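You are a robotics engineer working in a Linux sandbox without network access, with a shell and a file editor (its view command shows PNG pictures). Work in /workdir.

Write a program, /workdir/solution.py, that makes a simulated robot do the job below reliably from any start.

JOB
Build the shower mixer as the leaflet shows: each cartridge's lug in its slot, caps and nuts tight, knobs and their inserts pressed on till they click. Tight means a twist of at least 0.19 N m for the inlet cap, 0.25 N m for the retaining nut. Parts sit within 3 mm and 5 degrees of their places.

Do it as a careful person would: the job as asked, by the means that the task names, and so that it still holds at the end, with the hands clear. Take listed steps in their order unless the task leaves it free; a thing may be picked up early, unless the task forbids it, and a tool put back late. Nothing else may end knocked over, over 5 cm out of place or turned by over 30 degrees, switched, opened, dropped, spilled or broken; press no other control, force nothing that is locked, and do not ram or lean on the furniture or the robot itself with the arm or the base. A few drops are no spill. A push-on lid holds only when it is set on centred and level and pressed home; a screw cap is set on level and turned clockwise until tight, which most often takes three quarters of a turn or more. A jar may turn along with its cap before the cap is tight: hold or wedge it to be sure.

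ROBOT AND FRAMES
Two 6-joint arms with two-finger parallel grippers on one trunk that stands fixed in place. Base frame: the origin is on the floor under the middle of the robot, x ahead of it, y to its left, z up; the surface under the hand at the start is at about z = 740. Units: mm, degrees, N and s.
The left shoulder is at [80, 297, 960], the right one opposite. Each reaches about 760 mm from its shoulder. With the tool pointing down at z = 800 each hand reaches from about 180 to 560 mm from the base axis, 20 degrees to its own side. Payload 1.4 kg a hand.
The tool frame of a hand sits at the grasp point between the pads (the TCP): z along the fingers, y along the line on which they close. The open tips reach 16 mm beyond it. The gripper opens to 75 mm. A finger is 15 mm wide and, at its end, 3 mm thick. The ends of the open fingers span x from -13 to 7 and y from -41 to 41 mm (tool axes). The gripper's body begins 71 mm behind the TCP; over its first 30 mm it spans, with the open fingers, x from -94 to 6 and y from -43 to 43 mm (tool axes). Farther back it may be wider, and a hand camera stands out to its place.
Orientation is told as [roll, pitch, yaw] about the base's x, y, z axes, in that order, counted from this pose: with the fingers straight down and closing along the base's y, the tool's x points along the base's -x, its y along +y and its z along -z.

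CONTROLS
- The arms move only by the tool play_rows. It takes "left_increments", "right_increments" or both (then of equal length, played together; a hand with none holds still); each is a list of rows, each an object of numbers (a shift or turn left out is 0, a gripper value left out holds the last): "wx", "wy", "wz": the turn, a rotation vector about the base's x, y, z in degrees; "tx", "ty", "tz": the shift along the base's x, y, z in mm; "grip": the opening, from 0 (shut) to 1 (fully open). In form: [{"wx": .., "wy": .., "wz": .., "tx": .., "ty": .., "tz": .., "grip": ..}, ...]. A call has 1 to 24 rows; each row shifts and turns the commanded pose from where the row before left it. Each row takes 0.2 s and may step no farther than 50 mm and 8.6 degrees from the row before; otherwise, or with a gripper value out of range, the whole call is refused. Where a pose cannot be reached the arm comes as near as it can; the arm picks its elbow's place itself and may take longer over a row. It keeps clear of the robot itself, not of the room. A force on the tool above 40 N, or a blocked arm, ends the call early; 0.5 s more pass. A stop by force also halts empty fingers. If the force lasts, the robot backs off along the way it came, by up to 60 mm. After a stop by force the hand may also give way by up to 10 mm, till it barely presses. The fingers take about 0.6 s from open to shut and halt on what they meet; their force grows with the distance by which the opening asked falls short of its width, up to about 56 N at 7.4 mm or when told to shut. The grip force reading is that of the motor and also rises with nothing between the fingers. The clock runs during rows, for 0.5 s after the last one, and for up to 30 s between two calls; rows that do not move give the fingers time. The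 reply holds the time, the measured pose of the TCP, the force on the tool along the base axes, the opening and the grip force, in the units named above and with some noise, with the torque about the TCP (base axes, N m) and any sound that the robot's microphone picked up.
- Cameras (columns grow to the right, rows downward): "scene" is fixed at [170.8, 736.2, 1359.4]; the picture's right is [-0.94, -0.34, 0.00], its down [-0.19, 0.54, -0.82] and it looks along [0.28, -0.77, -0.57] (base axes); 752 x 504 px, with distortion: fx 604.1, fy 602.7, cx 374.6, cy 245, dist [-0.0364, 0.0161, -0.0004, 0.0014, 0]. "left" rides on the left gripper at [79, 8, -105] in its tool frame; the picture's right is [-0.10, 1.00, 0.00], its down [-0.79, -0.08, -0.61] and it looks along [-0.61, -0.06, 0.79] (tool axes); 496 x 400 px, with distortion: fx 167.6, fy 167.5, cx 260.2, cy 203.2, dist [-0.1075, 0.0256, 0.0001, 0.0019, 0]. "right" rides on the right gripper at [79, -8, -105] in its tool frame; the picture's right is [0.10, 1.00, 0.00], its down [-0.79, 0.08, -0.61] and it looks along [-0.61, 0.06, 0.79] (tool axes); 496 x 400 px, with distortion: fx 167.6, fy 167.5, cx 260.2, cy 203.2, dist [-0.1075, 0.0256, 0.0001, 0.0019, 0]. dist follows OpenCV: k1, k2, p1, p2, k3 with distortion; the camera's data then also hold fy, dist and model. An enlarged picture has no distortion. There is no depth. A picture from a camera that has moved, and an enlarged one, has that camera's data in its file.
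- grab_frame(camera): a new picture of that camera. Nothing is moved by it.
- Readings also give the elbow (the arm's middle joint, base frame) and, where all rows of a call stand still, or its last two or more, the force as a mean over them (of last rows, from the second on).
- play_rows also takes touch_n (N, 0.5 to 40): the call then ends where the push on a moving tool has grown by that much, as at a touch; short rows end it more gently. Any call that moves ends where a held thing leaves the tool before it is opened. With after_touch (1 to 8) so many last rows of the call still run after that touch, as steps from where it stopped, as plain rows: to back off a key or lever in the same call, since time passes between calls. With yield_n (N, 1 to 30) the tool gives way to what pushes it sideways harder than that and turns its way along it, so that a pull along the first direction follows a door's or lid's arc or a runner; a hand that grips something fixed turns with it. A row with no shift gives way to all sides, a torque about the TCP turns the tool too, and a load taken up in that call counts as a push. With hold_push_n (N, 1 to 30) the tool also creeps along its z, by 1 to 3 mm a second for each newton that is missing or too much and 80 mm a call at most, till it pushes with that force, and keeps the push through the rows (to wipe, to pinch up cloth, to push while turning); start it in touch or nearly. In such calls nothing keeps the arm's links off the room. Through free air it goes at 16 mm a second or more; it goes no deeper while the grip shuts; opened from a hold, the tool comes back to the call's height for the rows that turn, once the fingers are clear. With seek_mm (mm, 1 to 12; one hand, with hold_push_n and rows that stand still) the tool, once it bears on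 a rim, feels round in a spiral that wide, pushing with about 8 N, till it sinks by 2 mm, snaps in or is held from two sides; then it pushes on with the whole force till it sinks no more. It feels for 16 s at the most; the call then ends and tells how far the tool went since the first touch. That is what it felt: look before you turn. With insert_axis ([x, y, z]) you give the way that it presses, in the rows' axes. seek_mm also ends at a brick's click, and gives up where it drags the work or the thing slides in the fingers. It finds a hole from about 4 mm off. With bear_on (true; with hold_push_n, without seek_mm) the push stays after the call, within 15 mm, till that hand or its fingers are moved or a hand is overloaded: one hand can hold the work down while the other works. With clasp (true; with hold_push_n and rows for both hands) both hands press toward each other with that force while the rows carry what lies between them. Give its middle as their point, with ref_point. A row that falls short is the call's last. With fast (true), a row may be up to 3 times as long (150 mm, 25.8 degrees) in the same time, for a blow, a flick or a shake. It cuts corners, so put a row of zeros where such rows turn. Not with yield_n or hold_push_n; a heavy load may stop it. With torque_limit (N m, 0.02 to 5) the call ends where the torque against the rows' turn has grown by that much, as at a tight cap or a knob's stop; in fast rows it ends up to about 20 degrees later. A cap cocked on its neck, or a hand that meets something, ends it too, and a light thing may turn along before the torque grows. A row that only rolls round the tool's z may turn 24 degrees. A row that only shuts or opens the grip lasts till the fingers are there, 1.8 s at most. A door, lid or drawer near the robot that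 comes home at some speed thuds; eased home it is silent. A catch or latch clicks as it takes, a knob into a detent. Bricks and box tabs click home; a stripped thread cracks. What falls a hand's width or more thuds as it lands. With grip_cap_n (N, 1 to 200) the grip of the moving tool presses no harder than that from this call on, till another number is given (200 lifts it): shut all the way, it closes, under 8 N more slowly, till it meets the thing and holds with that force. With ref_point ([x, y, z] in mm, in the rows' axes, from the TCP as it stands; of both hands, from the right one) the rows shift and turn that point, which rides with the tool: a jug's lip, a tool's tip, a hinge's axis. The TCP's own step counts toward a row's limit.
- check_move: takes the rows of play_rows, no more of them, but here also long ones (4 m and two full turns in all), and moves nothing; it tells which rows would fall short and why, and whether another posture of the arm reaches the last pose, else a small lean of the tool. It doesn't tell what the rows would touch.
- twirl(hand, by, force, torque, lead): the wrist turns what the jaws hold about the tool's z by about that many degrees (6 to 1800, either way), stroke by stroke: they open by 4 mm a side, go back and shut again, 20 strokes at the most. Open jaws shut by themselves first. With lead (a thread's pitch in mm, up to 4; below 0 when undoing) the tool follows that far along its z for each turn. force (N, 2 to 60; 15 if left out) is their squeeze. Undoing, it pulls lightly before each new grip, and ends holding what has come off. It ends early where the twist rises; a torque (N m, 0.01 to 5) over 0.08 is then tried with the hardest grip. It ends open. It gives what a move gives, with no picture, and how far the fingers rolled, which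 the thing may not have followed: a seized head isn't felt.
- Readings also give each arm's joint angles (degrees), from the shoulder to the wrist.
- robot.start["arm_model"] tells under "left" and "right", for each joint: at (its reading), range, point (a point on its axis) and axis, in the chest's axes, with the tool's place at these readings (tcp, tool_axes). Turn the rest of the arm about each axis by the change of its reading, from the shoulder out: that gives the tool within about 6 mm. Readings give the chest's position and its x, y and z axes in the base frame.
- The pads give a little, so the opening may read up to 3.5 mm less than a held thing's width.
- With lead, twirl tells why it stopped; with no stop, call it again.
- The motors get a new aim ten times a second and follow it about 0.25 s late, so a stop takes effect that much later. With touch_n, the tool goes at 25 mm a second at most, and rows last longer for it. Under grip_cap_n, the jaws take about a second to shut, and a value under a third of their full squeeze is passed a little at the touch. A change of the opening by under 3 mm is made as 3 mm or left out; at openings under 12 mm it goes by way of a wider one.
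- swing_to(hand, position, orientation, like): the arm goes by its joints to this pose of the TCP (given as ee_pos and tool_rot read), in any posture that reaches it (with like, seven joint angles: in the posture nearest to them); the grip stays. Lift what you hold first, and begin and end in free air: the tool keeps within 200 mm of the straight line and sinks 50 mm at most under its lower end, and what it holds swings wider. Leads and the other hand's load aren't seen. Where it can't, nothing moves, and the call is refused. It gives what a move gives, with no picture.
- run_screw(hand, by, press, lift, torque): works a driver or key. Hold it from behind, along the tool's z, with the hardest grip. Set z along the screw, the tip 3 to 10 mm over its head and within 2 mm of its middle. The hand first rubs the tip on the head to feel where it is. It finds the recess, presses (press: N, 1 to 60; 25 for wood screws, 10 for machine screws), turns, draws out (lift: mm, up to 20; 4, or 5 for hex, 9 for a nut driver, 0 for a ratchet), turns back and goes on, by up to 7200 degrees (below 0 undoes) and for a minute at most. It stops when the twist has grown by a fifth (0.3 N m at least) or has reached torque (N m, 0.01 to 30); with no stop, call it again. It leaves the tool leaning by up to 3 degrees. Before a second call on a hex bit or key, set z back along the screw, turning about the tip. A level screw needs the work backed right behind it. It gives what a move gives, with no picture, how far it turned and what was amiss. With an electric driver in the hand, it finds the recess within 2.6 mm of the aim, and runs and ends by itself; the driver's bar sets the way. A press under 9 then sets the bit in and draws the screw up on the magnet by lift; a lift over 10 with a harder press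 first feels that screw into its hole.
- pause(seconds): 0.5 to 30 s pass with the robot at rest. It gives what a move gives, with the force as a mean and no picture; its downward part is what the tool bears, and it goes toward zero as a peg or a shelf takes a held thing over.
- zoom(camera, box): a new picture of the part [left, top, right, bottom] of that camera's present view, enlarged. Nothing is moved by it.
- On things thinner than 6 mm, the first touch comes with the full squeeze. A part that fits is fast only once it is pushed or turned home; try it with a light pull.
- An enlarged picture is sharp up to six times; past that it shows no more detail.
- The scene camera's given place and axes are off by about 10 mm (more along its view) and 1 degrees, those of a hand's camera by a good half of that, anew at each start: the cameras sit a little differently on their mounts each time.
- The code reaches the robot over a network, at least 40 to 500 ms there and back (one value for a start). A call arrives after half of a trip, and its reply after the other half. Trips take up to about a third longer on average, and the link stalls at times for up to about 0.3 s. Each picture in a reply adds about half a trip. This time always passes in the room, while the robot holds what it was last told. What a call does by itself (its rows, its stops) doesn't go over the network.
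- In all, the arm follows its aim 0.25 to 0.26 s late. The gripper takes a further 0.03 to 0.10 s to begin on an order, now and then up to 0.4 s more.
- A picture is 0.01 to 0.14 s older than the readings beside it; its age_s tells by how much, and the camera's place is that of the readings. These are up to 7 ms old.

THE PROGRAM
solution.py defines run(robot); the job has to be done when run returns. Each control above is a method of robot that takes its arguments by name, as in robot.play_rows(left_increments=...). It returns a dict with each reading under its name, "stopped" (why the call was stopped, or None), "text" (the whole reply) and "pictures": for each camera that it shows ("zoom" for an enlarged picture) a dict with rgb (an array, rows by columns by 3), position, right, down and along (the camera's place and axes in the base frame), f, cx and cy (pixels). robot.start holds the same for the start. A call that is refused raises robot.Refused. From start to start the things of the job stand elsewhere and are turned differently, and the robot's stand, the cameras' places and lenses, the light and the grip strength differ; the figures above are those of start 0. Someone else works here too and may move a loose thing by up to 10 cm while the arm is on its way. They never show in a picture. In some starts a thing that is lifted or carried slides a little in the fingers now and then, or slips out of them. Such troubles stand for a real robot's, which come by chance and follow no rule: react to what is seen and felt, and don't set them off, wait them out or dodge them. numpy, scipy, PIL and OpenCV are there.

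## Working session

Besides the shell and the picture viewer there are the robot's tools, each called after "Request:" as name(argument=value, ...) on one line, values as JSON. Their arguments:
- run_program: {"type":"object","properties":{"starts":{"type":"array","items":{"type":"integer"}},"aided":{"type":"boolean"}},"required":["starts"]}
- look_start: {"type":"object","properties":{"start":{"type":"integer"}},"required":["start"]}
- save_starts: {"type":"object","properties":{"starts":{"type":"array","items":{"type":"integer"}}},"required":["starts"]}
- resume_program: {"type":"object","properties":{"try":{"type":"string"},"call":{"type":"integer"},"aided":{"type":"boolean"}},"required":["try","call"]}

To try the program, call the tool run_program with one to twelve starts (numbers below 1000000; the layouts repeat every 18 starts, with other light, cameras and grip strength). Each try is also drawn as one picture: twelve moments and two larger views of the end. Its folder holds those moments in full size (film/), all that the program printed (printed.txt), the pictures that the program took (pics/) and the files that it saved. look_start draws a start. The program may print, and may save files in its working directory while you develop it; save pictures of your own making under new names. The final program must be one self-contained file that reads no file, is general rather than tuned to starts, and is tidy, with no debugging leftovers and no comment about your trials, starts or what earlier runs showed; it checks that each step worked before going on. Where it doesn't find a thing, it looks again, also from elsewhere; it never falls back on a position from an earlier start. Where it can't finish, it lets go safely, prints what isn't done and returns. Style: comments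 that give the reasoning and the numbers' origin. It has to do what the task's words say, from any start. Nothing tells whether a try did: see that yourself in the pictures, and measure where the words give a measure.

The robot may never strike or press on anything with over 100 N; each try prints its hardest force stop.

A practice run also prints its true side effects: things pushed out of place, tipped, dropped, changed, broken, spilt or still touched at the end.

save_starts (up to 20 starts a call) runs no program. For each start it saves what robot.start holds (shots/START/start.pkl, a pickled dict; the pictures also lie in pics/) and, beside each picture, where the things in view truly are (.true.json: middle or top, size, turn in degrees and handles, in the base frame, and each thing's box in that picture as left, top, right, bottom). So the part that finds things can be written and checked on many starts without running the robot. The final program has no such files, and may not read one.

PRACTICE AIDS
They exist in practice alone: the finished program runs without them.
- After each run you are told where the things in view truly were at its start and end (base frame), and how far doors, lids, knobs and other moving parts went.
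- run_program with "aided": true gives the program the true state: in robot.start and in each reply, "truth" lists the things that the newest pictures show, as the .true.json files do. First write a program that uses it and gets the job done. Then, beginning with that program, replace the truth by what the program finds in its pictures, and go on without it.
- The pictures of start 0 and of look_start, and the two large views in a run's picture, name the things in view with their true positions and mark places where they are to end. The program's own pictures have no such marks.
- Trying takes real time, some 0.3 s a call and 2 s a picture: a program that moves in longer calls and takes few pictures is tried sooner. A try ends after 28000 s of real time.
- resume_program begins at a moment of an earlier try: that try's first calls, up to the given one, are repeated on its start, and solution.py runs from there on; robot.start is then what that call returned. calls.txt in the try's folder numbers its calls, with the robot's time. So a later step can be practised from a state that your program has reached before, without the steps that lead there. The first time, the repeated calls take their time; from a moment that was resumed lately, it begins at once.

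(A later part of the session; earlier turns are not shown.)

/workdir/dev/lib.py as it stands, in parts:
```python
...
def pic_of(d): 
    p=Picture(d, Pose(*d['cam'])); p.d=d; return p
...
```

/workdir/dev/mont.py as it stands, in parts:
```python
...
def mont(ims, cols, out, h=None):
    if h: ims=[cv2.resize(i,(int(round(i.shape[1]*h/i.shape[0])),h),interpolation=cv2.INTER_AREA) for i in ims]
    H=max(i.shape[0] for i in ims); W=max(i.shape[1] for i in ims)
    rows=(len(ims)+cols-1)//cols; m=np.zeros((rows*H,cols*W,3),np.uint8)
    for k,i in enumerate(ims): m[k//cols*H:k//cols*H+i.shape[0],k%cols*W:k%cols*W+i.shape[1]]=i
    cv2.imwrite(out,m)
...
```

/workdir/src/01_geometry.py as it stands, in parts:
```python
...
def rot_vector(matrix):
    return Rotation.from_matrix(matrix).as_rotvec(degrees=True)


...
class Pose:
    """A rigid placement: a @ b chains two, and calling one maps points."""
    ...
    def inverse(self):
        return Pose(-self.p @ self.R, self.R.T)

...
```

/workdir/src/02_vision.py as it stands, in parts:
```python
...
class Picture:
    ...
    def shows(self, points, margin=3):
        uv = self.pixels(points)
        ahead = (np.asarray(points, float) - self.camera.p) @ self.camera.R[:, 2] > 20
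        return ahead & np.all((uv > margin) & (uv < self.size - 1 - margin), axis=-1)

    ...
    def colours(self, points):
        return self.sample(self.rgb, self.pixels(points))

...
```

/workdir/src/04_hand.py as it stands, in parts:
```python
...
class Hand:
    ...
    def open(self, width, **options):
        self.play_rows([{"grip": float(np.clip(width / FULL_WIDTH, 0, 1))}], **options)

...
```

```bash
cd /workdir; cat dev/x.py dev/c1.py dev/lib.py dev/dbg.py dev/mk.sh dev/show.sh dev/m14.py dev/m13.py
```

```text
# ---- experiment helpers
BODY = body_shape()
class Spy:
    def __init__(s, robot): s.robot, s.start, s.truth, s.n = robot, robot.start, {}, 0; s.note(robot.start)
    def note(s, r):
        if r.get('truth'): s.last = r['truth']
    def zoom(s, **k):
        s.n += 1; r = s.robot.zoom(**k); s.note(r); return r
    def play_rows(s, **k): s.n += 1; return s.robot.play_rows(**k)
    def pause(s, **k): s.n += 1; return s.robot.pause(**k)
def checkpoint(R, H, name, **extra):
    pickle.dump(dict(n=R.n, hands={s: {k: (('pose', v.p, v.R) if isinstance(v, Pose) else v) for k, v in h.__dict__.items() if k != 'robot'} for s, h in H.items()},
                     extra={k: (('pose', v.p, v.R) if isinstance(v, Pose) else v) for k, v in extra.items()}), open('ck_' + name + '.pkl', 'wb')); log('CHECKPOINT', name, R.n)
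def restore(R, path):
    d = pickle.load(open(path, 'rb')); R.n = d['n']; H = {}
    un = lambda v: Pose(v[1], v[2]) if isinstance(v, tuple) and len(v) == 3 and isinstance(v[0], str) and v[0] == 'pose' else v
    for s, st in d['hands'].items():
        h = Hand.__new__(Hand); h.__dict__.update({k: un(v) for k, v in st.items()}); h.robot = R; H[s] = h
    return H, {k: un(v) for k, v in d['extra'].items()}
def snap(pic, shapes, name):
    im = cv2.resize(cv2.convertScaleAbs(np.ascontiguousarray(pic.rgb[:, :, ::-1]), alpha=1.3), None, fx=1.0, fy=1.0)
    for sh, pose in shapes:
        pts = pose(sh.edges(pose.inverse()(pic.camera.p), 1.5)[0])
        for u in pic.pixels(pts[pic.shows(pts)]): cv2.circle(im, (int(u[0] * 16), int(u[1] * 16)), 8, (255, 255, 0), -1, cv2.LINE_AA, 4)
    im = cv2.rotate(im, cv2.ROTATE_180); cv2.putText(im, name, (4, 18), 0, .6, (0, 255, 0), 1, cv2.LINE_AA)
    SAVED.append(name); cv2.imwrite('s%03d.png' % len(SAVED), im)
def truth_near(R, name, p):
    c = [t for t in R.last if t['name'] == name]
    return min(c, key=lambda t: np.linalg.norm(np.array(t['centre'][:2]) - p[:2])) if c else None
def to_body(h, p): return (h.stand @ Pose(p)).moved(h.errors[18:], np.zeros(3)).p
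def to_base(h, p):
    S = h.stand.moved(h.errors[18:], np.zeros(3)); return S.inverse()(p)
def fix(h, at=(0, 0, 40), size=(50, 140, 30), cover=None, name=None):
    at = np.array(at, float); pic = h.look(corners_of(at - size, at + size)); fit = h.sight(pic, BODY, Pose(), at, cover=cover)
    if fit.support < .5:
        log('POOR', fit.support); h.doubt = h.doubt * 4
        pic = h.look(corners_of((-60, -160, 0), (60, 160, 70))); fit = h.sight(pic, BODY, Pose(), 35 * EZ, cover=cover, tries=5)
    if fit.support >= .5: h.learn(fit)
    log(' fix', fit.support, fit.count, fit.twist, 'sd', np.sqrt(np.diag(fit.covariance)))
    if name: snap(pic, [(BODY, Pose())], name)
    return pic
def setup(R, sides=('left', 'right')):
    hands = {s: Hand(R, s) for s in ('left', 'right')}
    for h in hands.values(): h.go(Pose((290, h.outward * 380, 270), tool_axes(0, 20)))
    for s in sides:
        h = hands[s]; o = h.outward
        h.go(Pose((255, o * 120, 265), tool_axes(-o * 8, 32))); h.find_camera(); h.open(75); find_body(h)
        h.go(h.within_reach(Pose((-150, o * 230, 230), tool_axes(-o * 15, 25)))); fix(h)
        h.go(h.within_reach(Pose((10, o * 110, 190), tool_axes(-o * 65, 35)))); fix(h)
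        log(h.errors); park(h)
    return hands
def park(h): h.go(h.tool.shifted(EZ * max(0, 170 - h.tool.p[2])), Pose(h.stand((290, h.outward * 380, 1010)), tool_axes(0, 20)))
def grasp_pose(foot, height, yaw, lean):
    R = tool_axes(yaw, lean); back = np.clip(1.7 / np.tan(np.radians(max(lean, 1))), 3, 7)
    return Pose(foot + height * EZ - back * rot(yaw * EZ)[:, 0] - R @ (7, 0, 16), R)
def heading(h, p):
    d = p - h.stand(FOOT[h.side]); return np.degrees(np.arctan2(d[1], d[0]))
def over(h, goal, z=170, **k):
    t = h.tool; h.go(t.shifted(EZ * max(0, z - t.p[2])), h.within_reach(goal.shifted(EZ * max(0, z - goal.p[2]))), goal, **k)
def pick(h, kind, base_xy, height, lean, yaw=None, force=30):
    foot = to_body(h, (*base_xy, 740)) * (1, 1, 0); yaw = heading(h, foot) if yaw is None else yaw
    h.open(min(75, 2 * kind.radius + 22))
    for k in range(3):
        over(h, grasp_pose(foot, 75 if k == 0 else max(kind.height, height) + 18, yaw, lean), z=170 if k == 0 else 0)
        h.look(corners_of(foot - (120, 120, 0), foot + (120, 120, 0)))
        t = truth_near(h.robot, kind.name.replace('red ', '').replace('blue ', ''), np.array(base_xy))
        new = to_body(h, (*t['centre'][:2], 740)) * (1, 1, 0) if t and np.linalg.norm(np.array(t['centre'][:2]) - base_xy) < 110 else foot
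        moved = np.linalg.norm(new - foot) > 3; foot = new
        if moved: log('MOVED', t)
        elif k: break
    pose = Pose(foot)
    for own in (10, 3):
        r = kind.radius + 2.5 * own
        pic = h.look(corners_of(pose.p - (r, r, 0), pose.p + (r, r, kind.height)))
        fit = h.sight(pic, kind.shape, pose, pose.p, spread_of((own, own, .1), .1), tries=3 if own > 5 else 1); assert fit.support > .4, fit.support; pose = h.learn(fit)
        log(' see', kind.name, fit.support, fit.twist, pose.p); pose = Pose(pose.p * (1, 1, 0))
        if own > 5: h.go(grasp_pose(pose.p, height + 10, yaw, lean), settle=True)
    snap(pic, [(kind.shape, pose)], 'see ' + kind.name)
    goal = grasp_pose(pose.p, height, yaw, lean); h.slide(goal); log(' down', goal.twist_to(h.tool))
    h.play_rows([{'grip': 0.0}], grip_cap_n=force); log(' shut', h.width, h.reply[h.side + '_gripper_force'])
    held = h.tool.inverse() @ pose; held.p[1] = 0
    h.slide(h.tool.shifted(40 * EZ), step=8)
    return in_hand(h, kind, held, 'held')
def in_hand(h, kind, held, name=None):
    r = kind.radius + 5
    pic = h._zoom(h.mount.inverse()(held(corners_of((-r, -r, -4), (r, r, kind.height + 4))))); pic.camera = h.mount
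    fit = Fit([pic], kind.shape, held, spread_of((1.5, .4, 1.5), (.7, 1.5, .7)), held(kind.height / 2 * EZ), gripper_shape(h.width + 1)).search().refine()
    log(' in hand', fit.support, fit.twist, h.width)
    if name: snap(pic, [(kind.shape, fit.pose), (gripper_shape(h.width), Pose())], name)
    return fit.pose
def aim(h, held, foot, yaw, lean):
    R = tool_axes(yaw, lean); R = rot_between(R @ held.R[:, 2], EZ) @ R
    return Pose(foot - R @ held.p, R)
def hover(h, kind, held, rim, lean, yaw=None, gap=7, off=(0, 0, 0)):
    rim = np.array(rim, float); yaw = heading(h, rim) if yaw is None else yaw
    over(h, aim(h, held, rim + 25 * EZ, yaw, lean))
    cover = lambda: Shape().add(kind.shape, h.tool @ held, edges=False)
    fix(h, rim - (10, np.sign(rim[1]) * 25, 20), (30, 70, 25), cover())
    for k in range(3):
        goal = aim(h, held, rim + gap * EZ + off, yaw, lean); h.go(goal, settle=True)
        fix(h, rim - (10, np.sign(rim[1]) * 15, 10), (25, 50, 25), cover(), 'hover' if k == 0 else None)
        e = (h.tool @ held).p - rim - off; log(' hover', e)
        if np.hypot(*e[:2]) < 1.2: break
    return lambda z: aim(h, held, rim * (1, 1, 0) + z * EZ + off, yaw, lean)
def status(h, held, rim, tag):
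    p = h.tool @ held; log(tag, 'foot', p.p - np.array(rim) * (1, 1, 0), 'tilt', np.degrees(p.R[:2, 2]), 'F', h.force, 'T', h.torque, 'w', h.width, '|', ' '.join(l for l in h.reply['text'].split('\n') if not l.startswith(('left', 'right', 'chest', 'time'))))
def peek(R, h, kind, rim, name):
    rim = np.array(rim, float); pic = h.look(corners_of(rim - (25, 30, 25), rim + (25, 30, 45))); snap(pic, [], name)
    log(' truth', name, truth_near(R, kind.name.replace('red ', '').replace('blue ', ''), to_base(h, rim)))
def turn_rows(h, axis_point, total, step=6., pitch=0.):
    """rows that turn the commanded pose about the true vertical through axis_point"""
    t0 = h.tool; n = int(abs(total) / step) + 1; q0 = h.angles
    path = np.array([h.angles_for(t0.moved(np.r_[0, 0, pitch * total * k / n / 360, 0, 0, total * k / n], np.array(axis_point, float))) for k in range(1, n + 1)])
    ways = np.diff(np.vstack([q0, path]), axis=0)
    return path + JOINT_LAG * np.clip(ways / .1, -1, 1)
def sweep(h, held, foot, lean, yaw0, yaw1, step=6., dz=0., **k):
    n = int(abs(yaw1 - yaw0) / step) + 1
    path = np.array([h.angles_for(aim(h, held, np.array(foot, float) + dz * EZ * i / n, yaw0 + (yaw1 - yaw0) * i / n, lean)) for i in range(n + 1)])
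    return h.play_angles(path[1:] + JOINT_LAG * np.clip(np.diff(path, axis=0) / .1, -1, 1), **k)
def yaw_of(h): y = h.tool.R[:, 1]; return np.degrees(np.arctan2(-y[0], y[1]))
def screw(R, h, kind, held, rim, lean, y0, y1, limit, strokes=8, width=50, more=()):
    rim = np.array(rim, float); z = (h.tool @ held).p[2]; total = 0
    for stroke in range(strokes):
        a = yaw_of(h); stop = sweep(h, held, rim * (1, 1, 0) + (z - (8 if stroke == 0 else 1)) * EZ, lean, a, y1, 5., rest=1, torque_limit=limit)
        total += a - yaw_of(h); status(h, held, rim, 'turn %.0f' % total); peek(R, h, kind, rim, 'turned'); z = (h.tool @ held).p[2]
        if stop: break
        h.slide(aim(h, held, rim * (1, 1, 0) + z * EZ, yaw_of(h), lean)); h.open(width)
        sweep(h, held, rim * (1, 1, 0) + z * EZ, lean, y1, y0, 7.5); status(h, held, rim, 'back'); h.play_rows([{'grip': 0.}]); status(h, held, rim, 'regrip')
    return z
SHOTS = []
def shots(h, p, r, top, name, shapes=()):
    p = np.array(p, float); pic = h.look(corners_of(p - (r, r, 0), p + (r, r, top))); snap(pic, shapes, name)
    SHOTS.append(dict(rgb=pic.rgb.astype(np.uint8), f=pic.f, cx=pic.centre[0], cy=pic.centre[1], cam=(pic.camera.p, pic.camera.R), name=name, truth=h.robot.last, tool=(h.tool.p, h.tool.R), w=h.width)); keep('shots', SHOTS); return pic
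def spiral(h, goal, radius=3., turns=3, n=22):
    k = np.arange(1, n + 1) / n; a = 2 * np.pi * turns * k
    pts = np.c_[np.cos(a), np.sin(a), 0 * a] * (radius * (.25 + .75 * k))[:, None]
    path = np.array([h.angles_for(goal.shifted(p)) for p in np.vstack([np.zeros(3), pts, np.zeros(3)])])
    return h.play_angles(path[1:] + JOINT_LAG * np.clip(np.diff(path, axis=0) / .1, -1, 1))
STIFF = np.radians([80, 80, 80, 10, 10, 10.])
def loaded(h, goal, force, point):
    """joint command that holds the tool at goal while it exerts force (body frame) at point"""
    q = h.angles_for(goal); P, A, tool = arm_chain(h.side, q); M = tool @ goal.inverse()
    return q + np.einsum('ij,ij->i', A, np.cross((M(point) - P) / 1000, M.R @ force)) / STIFF
def lean_on(h, goal, f, point, n=4, rest=2, **k):
    q = loaded(h, goal, -f * EZ, point); q1 = arm_angles(h.side, h.command)
    return h.play_angles([q1 + (q - q1) * i / n for i in range(1, n + 1)], rest=rest, **k)
def press(R, h, K, held, rim, yaw, lean, forces, dz=0):
    for f in forces:
        z = (h.tool @ held).p[2]; lean_on(h, aim(h, held, rim * (1, 1, 0) + (z - (dz if f else 0)) * EZ, yaw, lean), f, rim); status(h, held, rim, 'f %d' % f)
def thread(R, h, K, rim, z, grip, limit, width, pitch=1.6, y0=25, y1=-65, strokes=16):
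    held = grasp_pose(np.zeros(3), grip, 0, 30).inverse(); total = 0
    for stroke in range(strokes):
        foot = rim * (1, 1, 0) + (z - pitch * total / 360) * EZ
        a = yaw_of(h); stop = sweep(h, held, foot - EZ, 30, a, y1, 4., rest=2, torque_limit=limit)
        total += a - yaw_of(h); status(h, held, rim, 'turn %.0f' % total); peek(R, h, K, rim, 'turned')
        if stop: break
        h.open(width); sweep(h, held, foot, 30, y1, y0, 7.5); h.play_rows([{'grip': 0.}], grip_cap_n=200)
    return held, foot
def pulse(h, goal, f, point, n=8, hold=4):
    fs = np.r_[np.linspace(0, f, n + 1)[1:], [f] * hold, np.linspace(f, 0, 6)[1:]]
    return h.play_angles([loaded(h, goal, -x * EZ, point) for x in fs], rest=1)
def run(robot):
    out = dict(truth={}, pics=[])
    zoom = robot.zoom
    class R:
        start = robot.start; play_rows = staticmethod(robot.play_rows)
        @staticmethod
        def zoom(**k):
            r = zoom(**k)
            for t in r['truth']: out['truth'][(t['name'], tuple(t['centre']))] = t
            return r
    hands = [Hand(R, s) for s in ('left', 'right')]; BODY = body_shape()
    def save(h, tag, pics):
        for p in pics: out['pics'].append(dict(rgb=p.rgb.astype(np.uint8), f=p.f, cx=p.centre[0], cy=p.centre[1], cam=(p.camera.p, p.camera.R), tool=(h.tool.p, h.tool.R), side=h.side, tag=tag, w=h.width, read=(h.reading.p, h.reading.R)))
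    def view(h, tag, pose, tiles):
        if pose is not None: h.go(h.within_reach(pose))
        p = h.look(corners_of((-50, -140, 0), (50, 140, 60))); fit = h.sight(p, BODY, Pose(), 35 * EZ, tries=3); log(h.side, tag, fit.support, fit.count, fit.twist)
        if fit.support > .45: h.learn(fit)
        save(h, tag + 'body', [p]); save(h, tag, [h.look(corners_of((x0, h.outward * y0, 10), (x1, h.outward * y1, 10))) for x0, x1, y0, y1 in tiles])
    for h in hands: h.go(Pose((290, h.outward * 380, 270), tool_axes(0, 20)))
    for h in hands:
        o = h.outward
        h.go(Pose((255, o * 120, 265), tool_axes(-o * 8, 32)))
        log(h.side, h.find_camera(), h.given_mount.twist_to(h.mount)); h.open(75)
        log(find_body(h))
        view(h, 'A', None, [(-280, -100, -30, 190), (-280, -100, 170, 390)])
        view(h, 'B', Pose((-150, o * 230, 230), tool_axes(-o * 15, 25)), [(-140, 0, -20, 200), (-140, 0, 180, 390), (-20, 140, 100, 260), (-20, 140, 240, 390)])
        view(h, 'C', Pose((10, o * 110, 190), tool_axes(-o * 65, 35)), [(45, 135, -150, 20), (45, 135, 0, 170)])
        S = h.stand.moved(h.errors[18:], np.zeros(3)); out['stand_' + h.side] = (S.p, S.R); log(h.errors)
        h.go(Pose(h.stand((290, o * 380, 1010)), tool_axes(0, 20)))
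    keep('data', out)
import sys, glob, pickle, time
sys.path.insert(0,'/workdir/dev'); from mont import mont
for _f in sorted(glob.glob('/workdir/src/0*.py')): exec(compile(open(_f).read(), _f, 'exec'))
np.set_printoptions(precision=2, suppress=True, linewidth=200)
def log(*a): print(*[np.round(x, 2).tolist() if isinstance(x, (np.ndarray, float, np.floating)) else x for x in a])
def pic_of(d): 
    p=Picture(d, Pose(*d['cam'])); p.d=d; return p
def draw(pic, pts=None, k=1.0, gain=1.25, col=(255,255,0), text=None):
    im=cv2.resize(cv2.convertScaleAbs(np.ascontiguousarray(pic.rgb[:,:,::-1]),alpha=gain),None,fx=k,fy=k,interpolation=cv2.INTER_CUBIC)
    if pts is not None and len(pts):
        for u in pic.pixels(pts[pic.shows(pts)]): cv2.circle(im,(int(((u[0]+.5)*k-.5)*16),int(((u[1]+.5)*k-.5)*16)),9,col,-1,cv2.LINE_AA,4)
    im=cv2.rotate(im,cv2.ROTATE_180)
    if text: cv2.putText(im,text,(4,16),0,.5,(0,255,0),1,cv2.LINE_AA)
    return im


# ---- development hooks (never part of the final program)
import pickle, time
LOG = open('log.txt', 'w')
def log(*a):
    print(*[np.round(x, 2).tolist() if isinstance(x, (np.ndarray, float, np.floating)) else x for x in a], file=LOG, flush=True)
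SAVED = []
def keep(name, obj): pickle.dump(obj, open(name + '.pkl', 'wb'))
#!/bin/bash
# joins the given pieces into solution.py
cd /workdir; cat "$@" > solution.py; python3 -m py_compile solution.py && echo built
#!/bin/bash
# prints the last run's log and makes a montage of its snapshots
cd /workdir; d=$(ls -d runs/* | tail -1); echo $d; grep -v -e "^ fix" $d/log.txt | cut -c1-${W:-330} | tail -${N:-100}
python3 - <<P
import glob,cv2,sys
sys.path.insert(0,'dev'); from mont import mont
f=sorted(glob.glob('$d/s[0-9]*.png'))[-${M:-18}:]
if f: mont([cv2.imread(x) for x in f],6,'tmp/a.png',260)
P
def plate_shape():
    s = Shape().box((-30, -116, 0), (30, 116, 9))
    s.circles += [(np.array((0, y, 9.)), EZ, 23.) for y in (SEAT_Y, -SEAT_Y)]
    return s
class PL: shape = plate_shape(); name = 'face plate'; radius = 70; height = 9
def run(robot):
    R = Spy(robot); H, X = restore(R, '/workdir/runs/030_start0/ck_plateover.pkl'); h = H['left']; ax = np.array((0, SEAT_Y, 0)); pose = X['pose']; rim = np.array((0, 0, 90.))
    for K, z in ((THERMOSTAT, 26.3), (NUT, 57.4), (RING, 70.3), (SLEEVE, 48.5)): BODY.add(K.shape, Pose(ax + z * EZ))
    BODY.add(CAP.shape, Pose((0, INLET_Y, 49.3))).add(SLEEVE.shape, Pose(-ax + 48.5 * EZ))
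    def inhand(held, name):
        pic = h._zoom(h.mount.inverse()(held(corners_of((-35, -120, 0), (35, 120, 9))))); pic.camera = h.mount
        fit = Fit([pic], PL.shape, held, spread_of((2, 1, 2), (3, 3, 3)), held.p, gripper_shape(h.width + 1)).search(5).refine((7, 4, 2.5, 1.6, 1.1))
        log('in hand', fit.support, fit.twist, np.sqrt(np.diag(np.linalg.inv(fit.information)))); snap(pic, [(PL.shape, fit.pose)], name); return fit.pose
    pic = shots(h, pose.p, 65, 10, 'plate'); fit = h.sight(pic, PL.shape, pose, pose.p, spread_of((2, 2, .1), (.1, .1, 1))); pose = h.learn(fit)
    yaw = rot_vector(pose.R)[2]; g = grasp_pose(pose.p * (1, 1, 0), 5, yaw, 30); h.go(g.shifted(12 * EZ), settle=True); h.slide(g); log('down', g.twist_to(h.tool), h.force)
    h.play_rows([{'grip': 0.0}], grip_cap_n=200); log('shut', h.width); held = h.tool.inverse() @ pose
    h.slide(h.tool.shifted(60 * EZ), step=5); h.in_step = False; h.go(h.tool, settle=True)
    held = inhand(held, 'held'); log('tip over foot', held.inverse()((7, 0, 16)))
    at = lambda z, off=(0, 0): Pose((*off, z)) @ held.inverse()
    cover = lambda: Shape().add(PL.shape, h.tool @ held, edges=False)
    over(h, at(125), z=150, settle=True); held = inhand(held, 'over'); fix(h, cover=cover(), name='over')
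    for off in ((2, 0), (-2, 0), (0, 2), (1.5, -1.5), (-2.5, 2), (0, 0), (0, 0)):
        h.slide(at(max(100, (h.tool @ held).p[2])))
        for k in range(3):
            h.go(at(100, off), settle=True); fix(h, (0, 0, 50), (30, 110, 40), cover()); e = Pose((*off, 100)).twist_to(h.tool @ held)
            if np.hypot(*e[:2]) < 1.2: break
        h.slide(at(84, off), step=2); log('try', off, 'slid', (h.tool @ held).p, h.force)
        for r in (2, 4, 6):
            if (h.tool @ held).p[2] < 87.5: break
            spiral(h, at(84, off), r, 3); log('   spiral', r, (h.tool @ held).p, h.force)
        shots(h, (0, 0, 70), 80, 30, 'slid'); log('   ', [(t['centre'], t['tilt']) for t in R.last if 'plate' in t['name']])
    held = inhand(held, 'low'); checkpoint(R, H, 'plateset', held=held)
    z = (h.tool @ held).p[2]; h.slide(at(z)); h.open(34); h.slide(h.tool.shifted(40 * EZ), step=8); shots(h, (0, 0, 70), 120, 30, 'dropped'); log([t for t in R.last if 'plate' in t['name']])
def plate_shape():
    s = Shape().box((-30, -116, 0), (30, 116, 9))
    s.circles += [(np.array((0, y, 9.)), EZ, 23.) for y in (SEAT_Y, -SEAT_Y)]
    return s
class PL: shape = plate_shape(); name = 'face plate'; radius = 70; height = 9
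def run(robot):
    R = Spy(robot); H, X = restore(R, '/workdir/runs/030_start0/ck_plateheld.pkl'); h = H['left']; ax = np.array((0, SEAT_Y, 0)); held = X['held']; rim = np.array((0, 0, 90.))
    for K, z in ((THERMOSTAT, 26.3), (NUT, 57.4), (RING, 70.3), (SLEEVE, 48.5)): BODY.add(K.shape, Pose(ax + z * EZ))
    BODY.add(CAP.shape, Pose((0, INLET_Y, 49.3))).add(SLEEVE.shape, Pose(-ax + 48.5 * EZ))
    def inhand(held, name):
        pic = h._zoom(h.mount.inverse()(held(corners_of((-35, -120, 0), (35, 120, 9))))); pic.camera = h.mount
        fit = Fit([pic], PL.shape, held, spread_of((2, 1, 2), (3, 3, 3)), held.p, gripper_shape(h.width + 1)).search(5).refine((7, 4, 2.5, 1.6, 1.1))
        log('in hand', fit.support, fit.twist, np.sqrt(np.diag(np.linalg.inv(fit.information)))); snap(pic, [(PL.shape, fit.pose)], name); return fit.pose
    held = inhand(held, 'held'); log(np.degrees((h.tool @ held).R[:2, 2]))
    at = lambda z: Pose((0, 0, z)) @ held.inverse()
    cover = lambda: Shape().add(PL.shape, h.tool @ held, edges=False)
    over(h, at(125), z=150, settle=True); held = inhand(held, 'over'); fix(h, cover=cover(), name='over')
    for k in range(3):
        h.go(at(100), settle=True); fix(h, (0, 0, 50), (30, 110, 40), cover(), 'low' if k == 0 else None); e = Pose((0, 0, 100)).twist_to(h.tool @ held); log('hover', e)
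        if np.hypot(*e[:2]) < 1.2: break
    held = inhand(held, 'low')
    h.slide(at(83), step=2); status(h, held, rim, 'slid'); shots(h, (0, 0, 70), 80, 30, 'slid'); log([t for t in R.last if 'plate' in t['name'] or 'sleeve' in t['name']])
    z = (h.tool @ held).p[2]; h.slide(at(z)); h.open(34); h.slide(h.tool.shifted(40 * EZ), step=8); shots(h, (0, 0, 70), 120, 30, 'dropped'); log([t for t in R.last if 'plate' in t['name'] or 'sleeve' in t['name']])
    h.go(Pose((-60, 60, 260), tool_axes(-10, 35))); shots(h, (170, 0, 0), 200, 270, 'leaflet'); log([t for t in R.last if 'leaf' in t['name']])
    h.go(Pose((-20, 330, 200), tool_axes(-45, 35))); shots(h, (170, 0, 0), 200, 270, 'leaflet'); log([t for t in R.last if 'leaf' in t['name']])
```

```bash
cd /workdir; python3 - <<'E'
import pickle,sys
sys.path.insert(0,'dev')
from lib import *
d=pickle.load(open('runs/033_start12/data.pkl','rb'))
for p in d['pics']: print(p['side'],p['tag'],p['rgb'].shape,round(p['f']),np.round(p['cam'][0]))
for k,t in d['truth'].items(): print(t)
ims=[p['rgb'] for p in d['pics'] if 'body' not in p['tag']]
mont(ims,3,'tmp/a.png',400)
E
```

```text
left Abody (394, 496, 3) 919 [-466.  296.  328.]
left A (394, 496, 3) 602 [-466.  296.  328.]
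left A (394, 496, 3) 582 [-466.  296.  328.]
left Bbody (394, 496, 3) 658 [-260.  282.  298.]
left B (394, 496, 3) 559 [-260.  282.  297.]
left B (394, 496, 3) 478 [-260.  282.  297.]
left B (394, 496, 3) 955 [-260.  282.  297.]
left B (394, 496, 3) 893 [-260.  282.  297.]
left Cbody (394, 496, 3) 448 [-97. 268. 238.]
left C (394, 496, 3) 952 [-97. 268. 238.]
left C (394, 496, 3) 660 [-97. 268. 238.]
right Abody (394, 496, 3) 732 [-434.   19.  312.]
right A (394, 496, 3) 442 [-434.   19.  312.]
right A (394, 496, 3) 233 [-434.   19.  312.]
right Bbody (394, 496, 3) 622 [-251. -265.  293.]
right B (394, 496, 3) 550 [-251. -265.  293.]
right B (394, 496, 3) 468 [-251. -265.  293.]
right B (394, 496, 3) 948 [-251. -265.  293.]
right B (394, 496, 3) 903 [-251. -265.  293.]
right Cbody (394, 496, 3) 306 [ -43. -219.  230.]
right C (394, 496, 3) 948 [ -43. -219.  230.]
right C (394, 496, 3) 433 [ -43. -219.  230.]
{'name': 'check valve', 'centre': [463.0, -14.0, 748.0], 'size': [16.0, 16.0, 15.0], 'yaw': 18.0, 'tilt': 0, 'foot_top_z': [740.0, 755.0]}
{'name': 'inlet filter', 'centre': [518.0, -445.0, 747.0], 'size': [16.0, 16.0, 14.0], 'yaw': 167.0, 'tilt': 0, 'foot_top_z': [740.0, 754.0]}
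{'name': 'check valve', 'centre': [379.0, -33.0, 748.0], 'size': [16.0, 16.0, 15.0], 'yaw': -57.0, 'tilt': 0, 'foot_top_z': [740.0, 755.0]}
{'name': 'inlet filter', 'centre': [457.0, -331.0, 747.0], 'size': [16.0, 16.0, 14.0], 'yaw': -37.0, 'tilt': 0, 'foot_top_z': [740.0, 754.0]}
{'name': 'thermostatic cartridge', 'centre': [370.0, -132.0, 780.0], 'size': [26.0, 29.0, 80.0], 'yaw': -162.0, 'tilt': 0, 'foot_top_z': [740.0, 820.0]}
{'name': 'trim sleeve', 'centre': [582.0, 68.0, 761.0], 'size': [47.0, 47.0, 42.0], 'yaw': -73.0, 'tilt': 0, 'foot_top_z': [740.0, 782.0]}
{'name': 'diverter cartridge', 'centre': [670.0, -420.0, 774.0], 'size': [26.0, 29.0, 68.0], 'yaw': 111.0, 'tilt': 0, 'foot_top_z': [740.0, 808.0]}
{'name': 'trim sleeve', 'centre': [310.0, -439.0, 761.0], 'size': [47.0, 47.0, 42.0], 'yaw': 123.0, 'tilt': 0, 'foot_top_z': [740.0, 782.0]}
{'name': 'temperature stop ring', 'centre': [701.0, 124.0, 745.0], 'size': [23.0, 23.0, 11.0], 'yaw': -76.0, 'tilt': 0, 'foot_top_z': [740.0, 751.0]}
{'name': 'face plate', 'centre': [450.0, -160.0, 744.0], 'size': [232.0, 60.0, 9.0], 'yaw': -90.0, 'tilt': 0, 'foot_top_z': [740.0, 749.0]}
{'name': 'inlet cap', 'centre': [371.0, -324.0, 750.0], 'size': [30.0, 30.0, 20.0], 'yaw': -147.0, 'tilt': 0, 'foot_top_z': [740.0, 760.0]}
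{'name': 'inlet cap', 'centre': [310.0, -31.0, 750.0], 'size': [30.0, 30.0, 20.0], 'yaw': 101.0, 'tilt': 0, 'foot_top_z': [740.0, 760.0]}
{'name': 'retaining nut', 'centre': [501.0, 136.0, 746.0], 'size': [38.0, 38.0, 13.0], 'yaw': -79.0, 'tilt': 0, 'foot_top_z': [740.0, 753.0]}
{'name': 'temperature knob', 'centre': [449.0, 56.0, 756.0], 'size': [42.0, 42.0, 32.0], 'yaw': -49.0, 'tilt': 0, 'foot_top_z': [740.0, 772.0]}
{'name': 'knob insert', 'centre': [510.0, -76.0, 748.0], 'size': [26.0, 26.0, 16.0], 'yaw': 12.0, 'tilt': 0, 'foot_top_z': [740.0, 756.0]}
{'name': 'retaining nut', 'centre': [512.0, -364.0, 746.0], 'size': [38.0, 38.0, 13.0], 'yaw': -13.0, 'tilt': 0, 'foot_top_z': [740.0, 753.0]}
```

View /workdir/tmp/a.png

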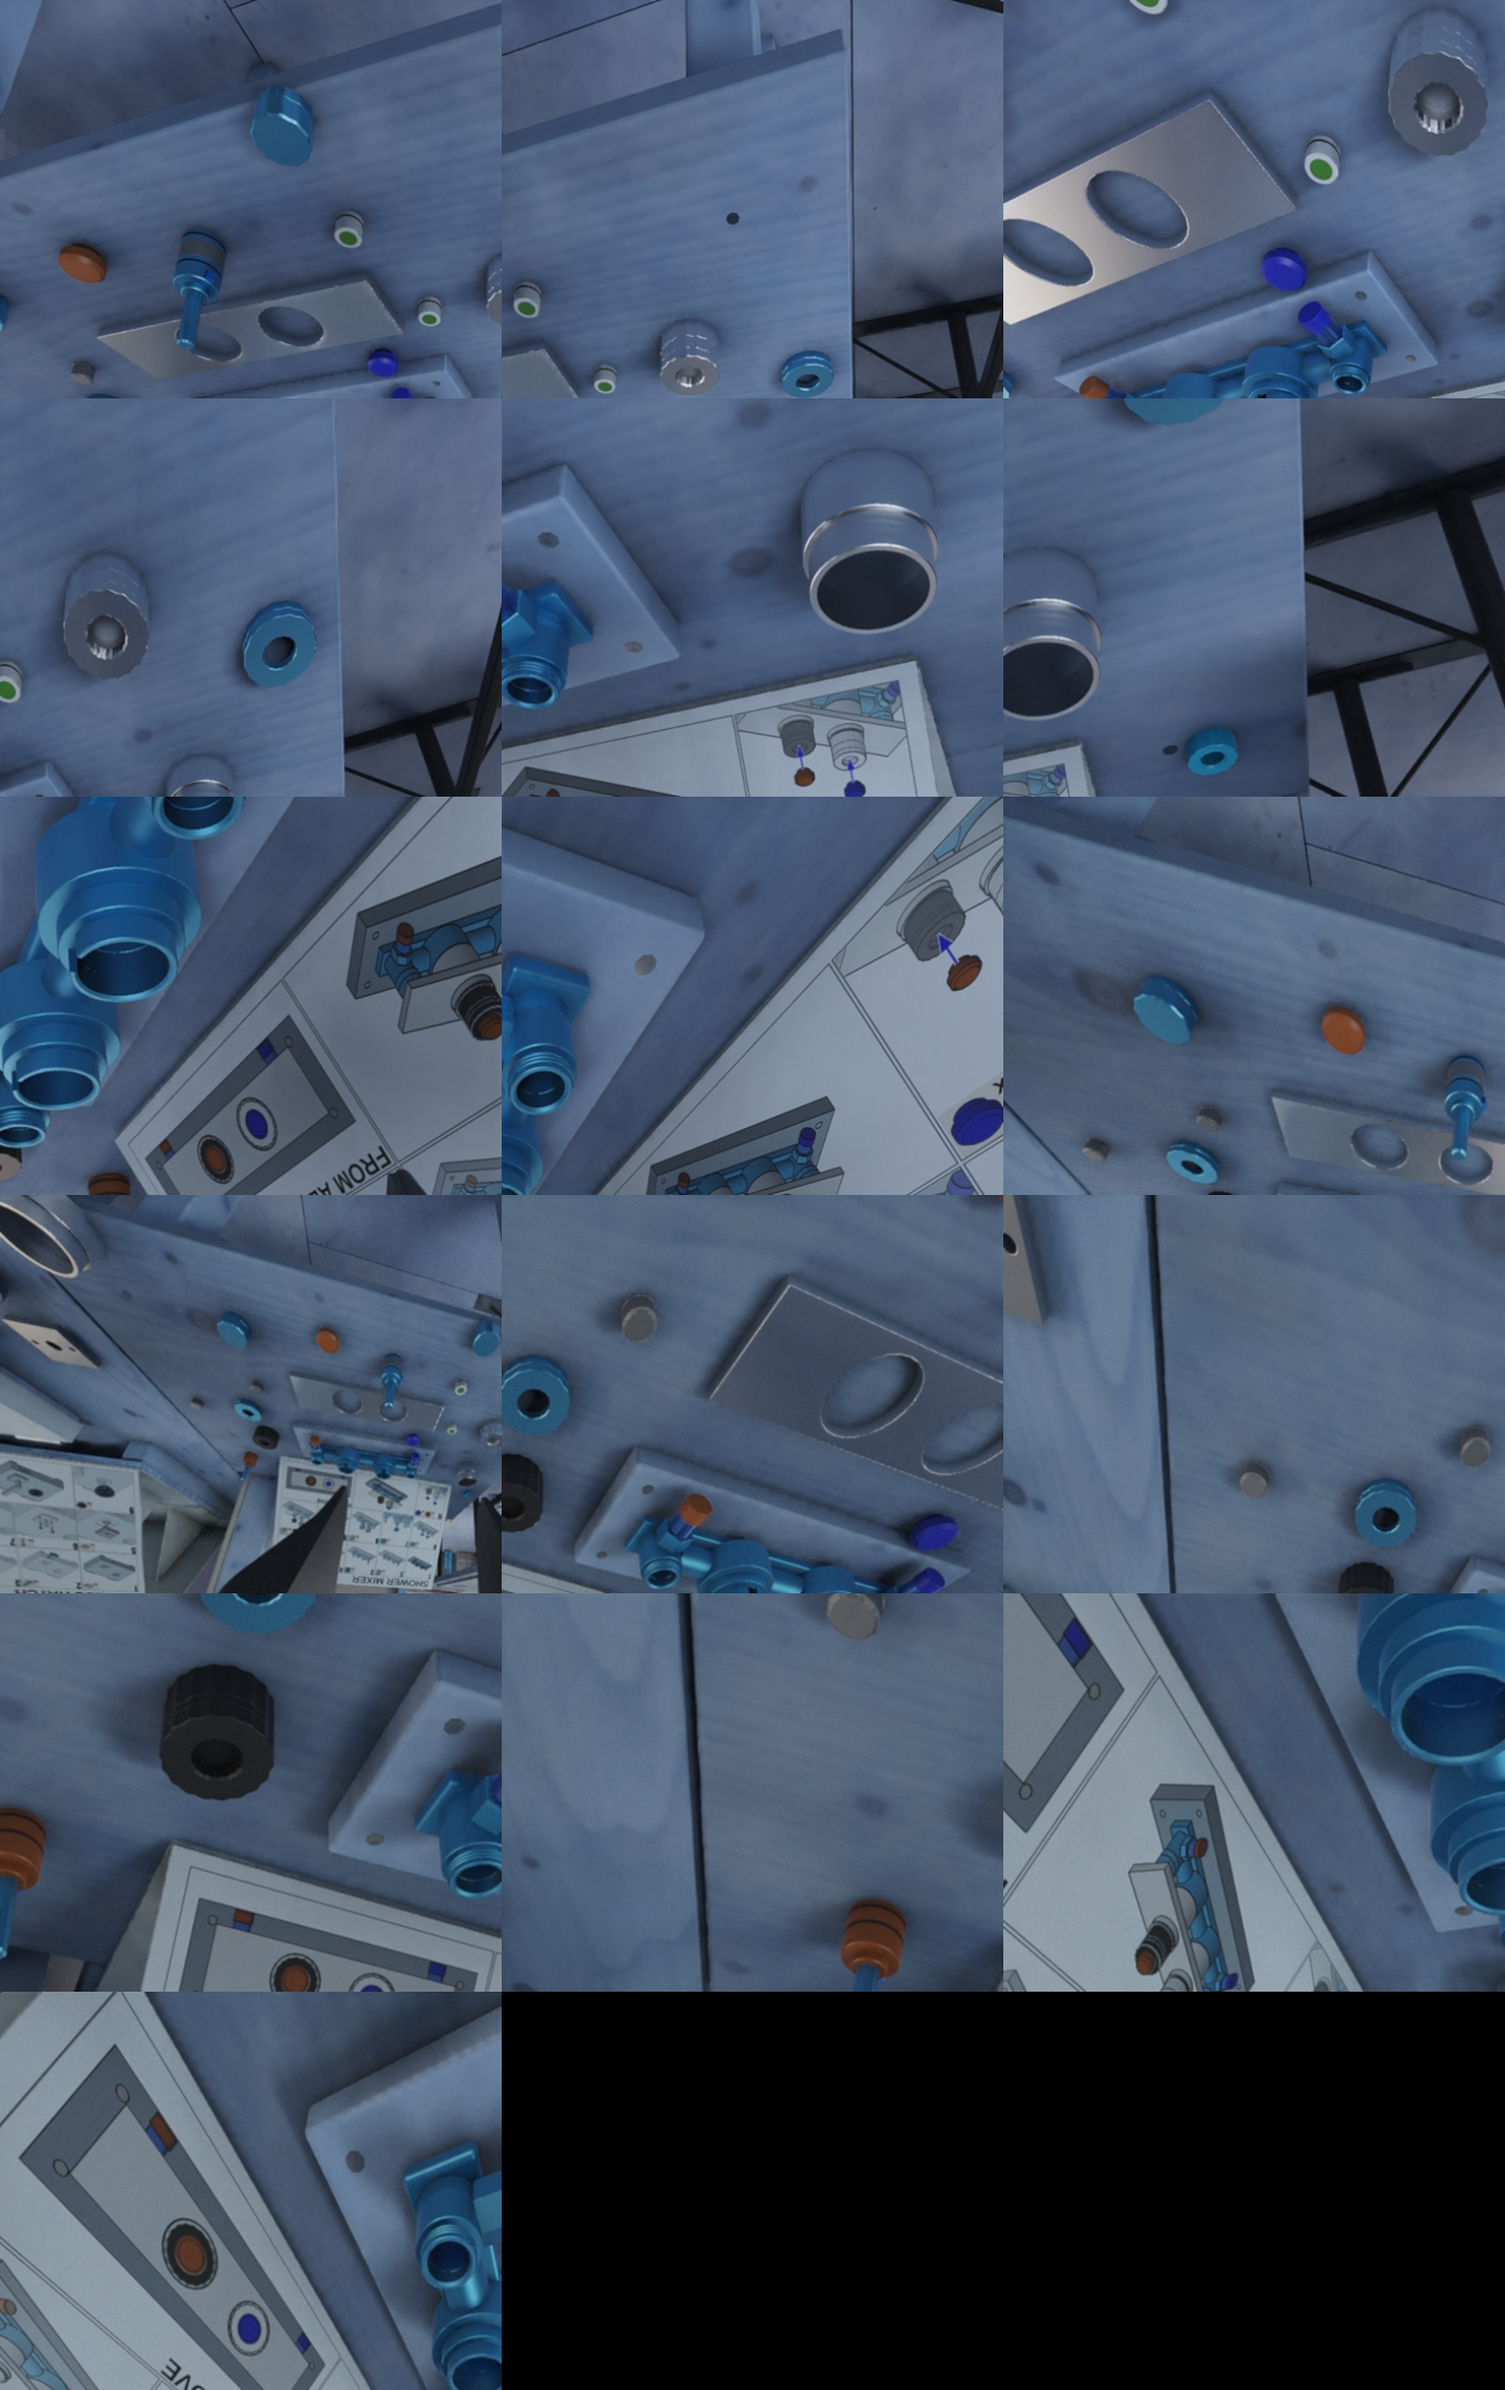

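```bash
cd /workdir; cat dev/mont.py; ls shots/12 shots/12/pics; python3 - <<'E'
import json
d=json.load(open('/workdir/shots/12/pics/000_scene.true.json'))
for t in (d if isinstance(d,list) else d.get('things',d)): print({k:v for k,v in t.items() if k!='box'})
E
```

```text
import sys, cv2, numpy as np
def mont(ims, cols, out, h=None):
    if h: ims=[cv2.resize(i,(int(round(i.shape[1]*h/i.shape[0])),h),interpolation=cv2.INTER_AREA) for i in ims]
    H=max(i.shape[0] for i in ims); W=max(i.shape[1] for i in ims)
    rows=(len(ims)+cols-1)//cols; m=np.zeros((rows*H,cols*W,3),np.uint8)
    for k,i in enumerate(ims): m[k//cols*H:k//cols*H+i.shape[0],k%cols*W:k%cols*W+i.shape[1]]=i
    cv2.imwrite(out,m)
if __name__=='__main__':
    # mont.py out cols height files...
    ims=[cv2.imread(f) for f in sys.argv[4:]]
    ims=[cv2.rotate(i,cv2.ROTATE_180) if i.shape[1]==496 else i for i in ims]
    mont(ims,int(sys.argv[2]),sys.argv[1],int(sys.argv[3]) or None)
shots/12:
pics
start.pkl

shots/12/pics:
000_left.json
000_left.png
000_left.true.json
000_right.json
000_right.png
000_right.true.json
000_scene.json
000_scene.png
000_scene.true.json
{'name': 'check valve', 'centre': [463.0, -14.0, 748.0], 'size': [16.0, 16.0, 15.0], 'yaw': 18.0, 'tilt': 0, 'foot_top_z': [740.0, 755.0]}
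{'name': 'inlet filter', 'centre': [518.0, -445.0, 747.0], 'size': [16.0, 16.0, 14.0], 'yaw': 167.0, 'tilt': 0, 'foot_top_z': [740.0, 754.0]}
{'name': 'check valve', 'centre': [379.0, -33.0, 748.0], 'size': [16.0, 16.0, 15.0], 'yaw': -57.0, 'tilt': 0, 'foot_top_z': [740.0, 755.0]}
{'name': 'inlet filter', 'centre': [457.0, -331.0, 747.0], 'size': [16.0, 16.0, 14.0], 'yaw': -37.0, 'tilt': 0, 'foot_top_z': [740.0, 754.0]}
{'name': 'thermostatic cartridge', 'centre': [370.0, -132.0, 780.0], 'size': [26.0, 29.0, 80.0], 'yaw': -162.0, 'tilt': 0, 'foot_top_z': [740.0, 820.0]}
{'name': 'trim sleeve', 'centre': [582.0, 68.0, 761.0], 'size': [47.0, 47.0, 42.0], 'yaw': -73.0, 'tilt': 0, 'foot_top_z': [740.0, 782.0]}
{'name': 'diverter cartridge', 'centre': [670.0, -420.0, 774.0], 'size': [26.0, 29.0, 68.0], 'yaw': 111.0, 'tilt': 0, 'foot_top_z': [740.0, 808.0]}
{'name': 'trim sleeve', 'centre': [310.0, -439.0, 761.0], 'size': [47.0, 47.0, 42.0], 'yaw': 123.0, 'tilt': 0, 'foot_top_z': [740.0, 782.0]}
{'name': 'temperature stop ring', 'centre': [701.0, 124.0, 745.0], 'size': [23.0, 23.0, 11.0], 'yaw': -76.0, 'tilt': 0, 'foot_top_z': [740.0, 751.0]}
{'name': 'face plate', 'centre': [450.0, -160.0, 744.0], 'size': [232.0, 60.0, 9.0], 'yaw': -90.0, 'tilt': 0, 'foot_top_z': [740.0, 749.0]}
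{'name': 'inlet cap', 'centre': [371.0, -324.0, 750.0], 'size': [30.0, 30.0, 20.0], 'yaw': -147.0, 'tilt': 0, 'foot_top_z': [740.0, 760.0]}
{'name': 'inlet cap', 'centre': [310.0, -31.0, 750.0], 'size': [30.0, 30.0, 20.0], 'yaw': 101.0, 'tilt': 0, 'foot_top_z': [740.0, 760.0]}
{'name': 'retaining nut', 'centre': [501.0, 136.0, 746.0], 'size': [38.0, 38.0, 13.0], 'yaw': -79.0, 'tilt': 0, 'foot_top_z': [740.0, 753.0]}
{'name': 'temperature knob', 'centre': [449.0, 56.0, 756.0], 'size': [42.0, 42.0, 32.0], 'yaw': -49.0, 'tilt': 0, 'foot_top_z': [740.0, 772.0]}
{'name': 'knob insert', 'centre': [510.0, -76.0, 748.0], 'size': [26.0, 26.0, 16.0], 'yaw': 12.0, 'tilt': 0, 'foot_top_z': [740.0, 756.0]}
{'name': 'retaining nut', 'centre': [512.0, -364.0, 746.0], 'size': [38.0, 38.0, 13.0], 'yaw': -13.0, 'tilt': 0, 'foot_top_z': [740.0, 753.0]}
```

```bash
cd /workdir; cat > tmp/ortho.py <<'E'
import sys; sys.path.insert(0,'/workdir/dev')
from lib import *
ims=[]
for s in (1,3,5,8,12,13,14,15,16):
    d=pickle.load(open(f'/workdir/runs/033_start{s}/data.pkl','rb'))
    X,Y=np.mgrid[200:-340:-1.5,400:-400:-1.5]; P=np.dstack([X,Y,0*X]); out=np.zeros(X.shape+(3,)); best=np.zeros(X.shape)
    for q in d['pics']:
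        p=pic_of(q); m=p.shows(P); c=p.colours(P); dist=np.linalg.norm(P-p.camera.p,axis=2); w=m*(p.camera.p[2]/dist)**2*min(p.f,600)/dist
        out[w>best]=c[w>best]; best=np.maximum(best,w)
    im=cv2.convertScaleAbs(np.ascontiguousarray(out[:,:,::-1]),alpha=1.3)
    for x in range(-300,201,100): cv2.line(im,(0,int((200-x)/1.5)),(8,int((200-x)/1.5)),(0,255,0))
    for y in range(-400,401,100): cv2.line(im,(int((400-y)/1.5),0),(int((400-y)/1.5),8),(0,255,0))
    for y in (300,-300): cv2.line(im,(int((400-y)/1.5),0),(int((400-y)/1.5),400),(0,255,0))
    cv2.line(im,(0,int(85/1.5)),(600,int(85/1.5)),(0,255,0))
    S=Pose(*d['stand_left']); S2=Pose(*d['stand_right'])
    T=np.array([S(t['centre']) for t in d['truth'].values() if t['size'][2]<100])
    print(s,S.inverse().p,S2.inverse().p,rot_vector(S.R)[2].round(1),rot_vector(S2.R)[2].round(1),len(T),T.min(0),T.max(0),[(t['name'],S(t['centre']),t['size'],t['yaw']) for t in d['truth'].values() if t['size'][0]>100])
    cv2.putText(im,str(s),(10,30),0,.8,(0,255,0),2); ims.append(im)
mont(ims,3,'/workdir/tmp/a.png')
E
python3 tmp/ortho.py
```

```text
1 [527.46 -13.95 737.91] [515.15  -0.21 738.87] 1.9 -1.7 16 [-235.04 -258.15    5.82] [ 79.43 306.68  42.59] [('face plate', array([-111.03,   15.31,    5.82]), [232.0, 60.0, 9.0], -90.0)]
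3 [579.25  33.6  737.52] [574.22  46.27 738.27] 2.3 -1.7 16 [-250.84 -301.94    5.87] [107.37 262.03  42.18] [('face plate', array([-167.4 ,   -0.4 ,    5.87]), [232.0, 60.0, 9.0], -82.0)]
5 [566.86 -53.43 740.51] [572.89 -54.96 737.66] -0.7 -1.3 16 [-235.73 -279.9     2.71] [123.74 283.94  38.7 ] [('face plate', array([-126.87,  -75.91,    3.28]), [232.0, 60.0, 9.0], -85.0)]
8 [517.75  32.47 739.05] [529.57  47.9  739.1 ] 1.8 0.4 16 [-268.09 -279.73    4.48] [ 78.24 257.08  41.06] [('face plate', array([-153.48,  -43.3 ,    4.48]), [232.0, 60.0, 9.0], -101.0)]
12 [ 580.79 -164.52  737.63] [ 573.31 -154.96  738.23] 2.0 -1.3 16 [-275.37 -283.87    6.16] [109.9  297.51  41.99] [('face plate', array([-130.88,   -0.11,    6.16]), [232.0, 60.0, 9.0], -90.0)]
13 [567.95  31.94 738.9 ] [576.41  47.92 738.98] 1.4 0.3 16 [-234.71 -250.31    5.23] [126.11 290.95  42.09] [('face plate', array([-126.32,   53.96,    5.23]), [232.0, 60.0, 9.0], -95.0)]
14 [529.93 -69.17 739.65] [518.5  -53.45 739.1 ] -2.0 -0.9 16 [-238.66 -281.      3.89] [137.75 298.64  43.41] [('face plate', array([-127.46,   15.53,    4.71]), [232.0, 60.0, 9.0], -93.0)]
15 [520.4   81.88 738.79] [525.02  94.6  738.08] 1.7 -1.9 16 [-219.37 -278.45    4.86] [ 73.83 298.31  41.2 ] [('face plate', array([-107.92,  -52.1 ,    4.86]), [232.0, 60.0, 9.0], 97.0)]
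16 [518.8  -17.47 738.83] [523.9   -2.36 739.01] 2.6 0.2 16 [-233.2  -308.53    5.09] [ 64.2  300.63  41.17] [('face plate', array([-135.76,   18.42,    5.09]), [232.0, 60.0, 9.0], 87.0)]
```

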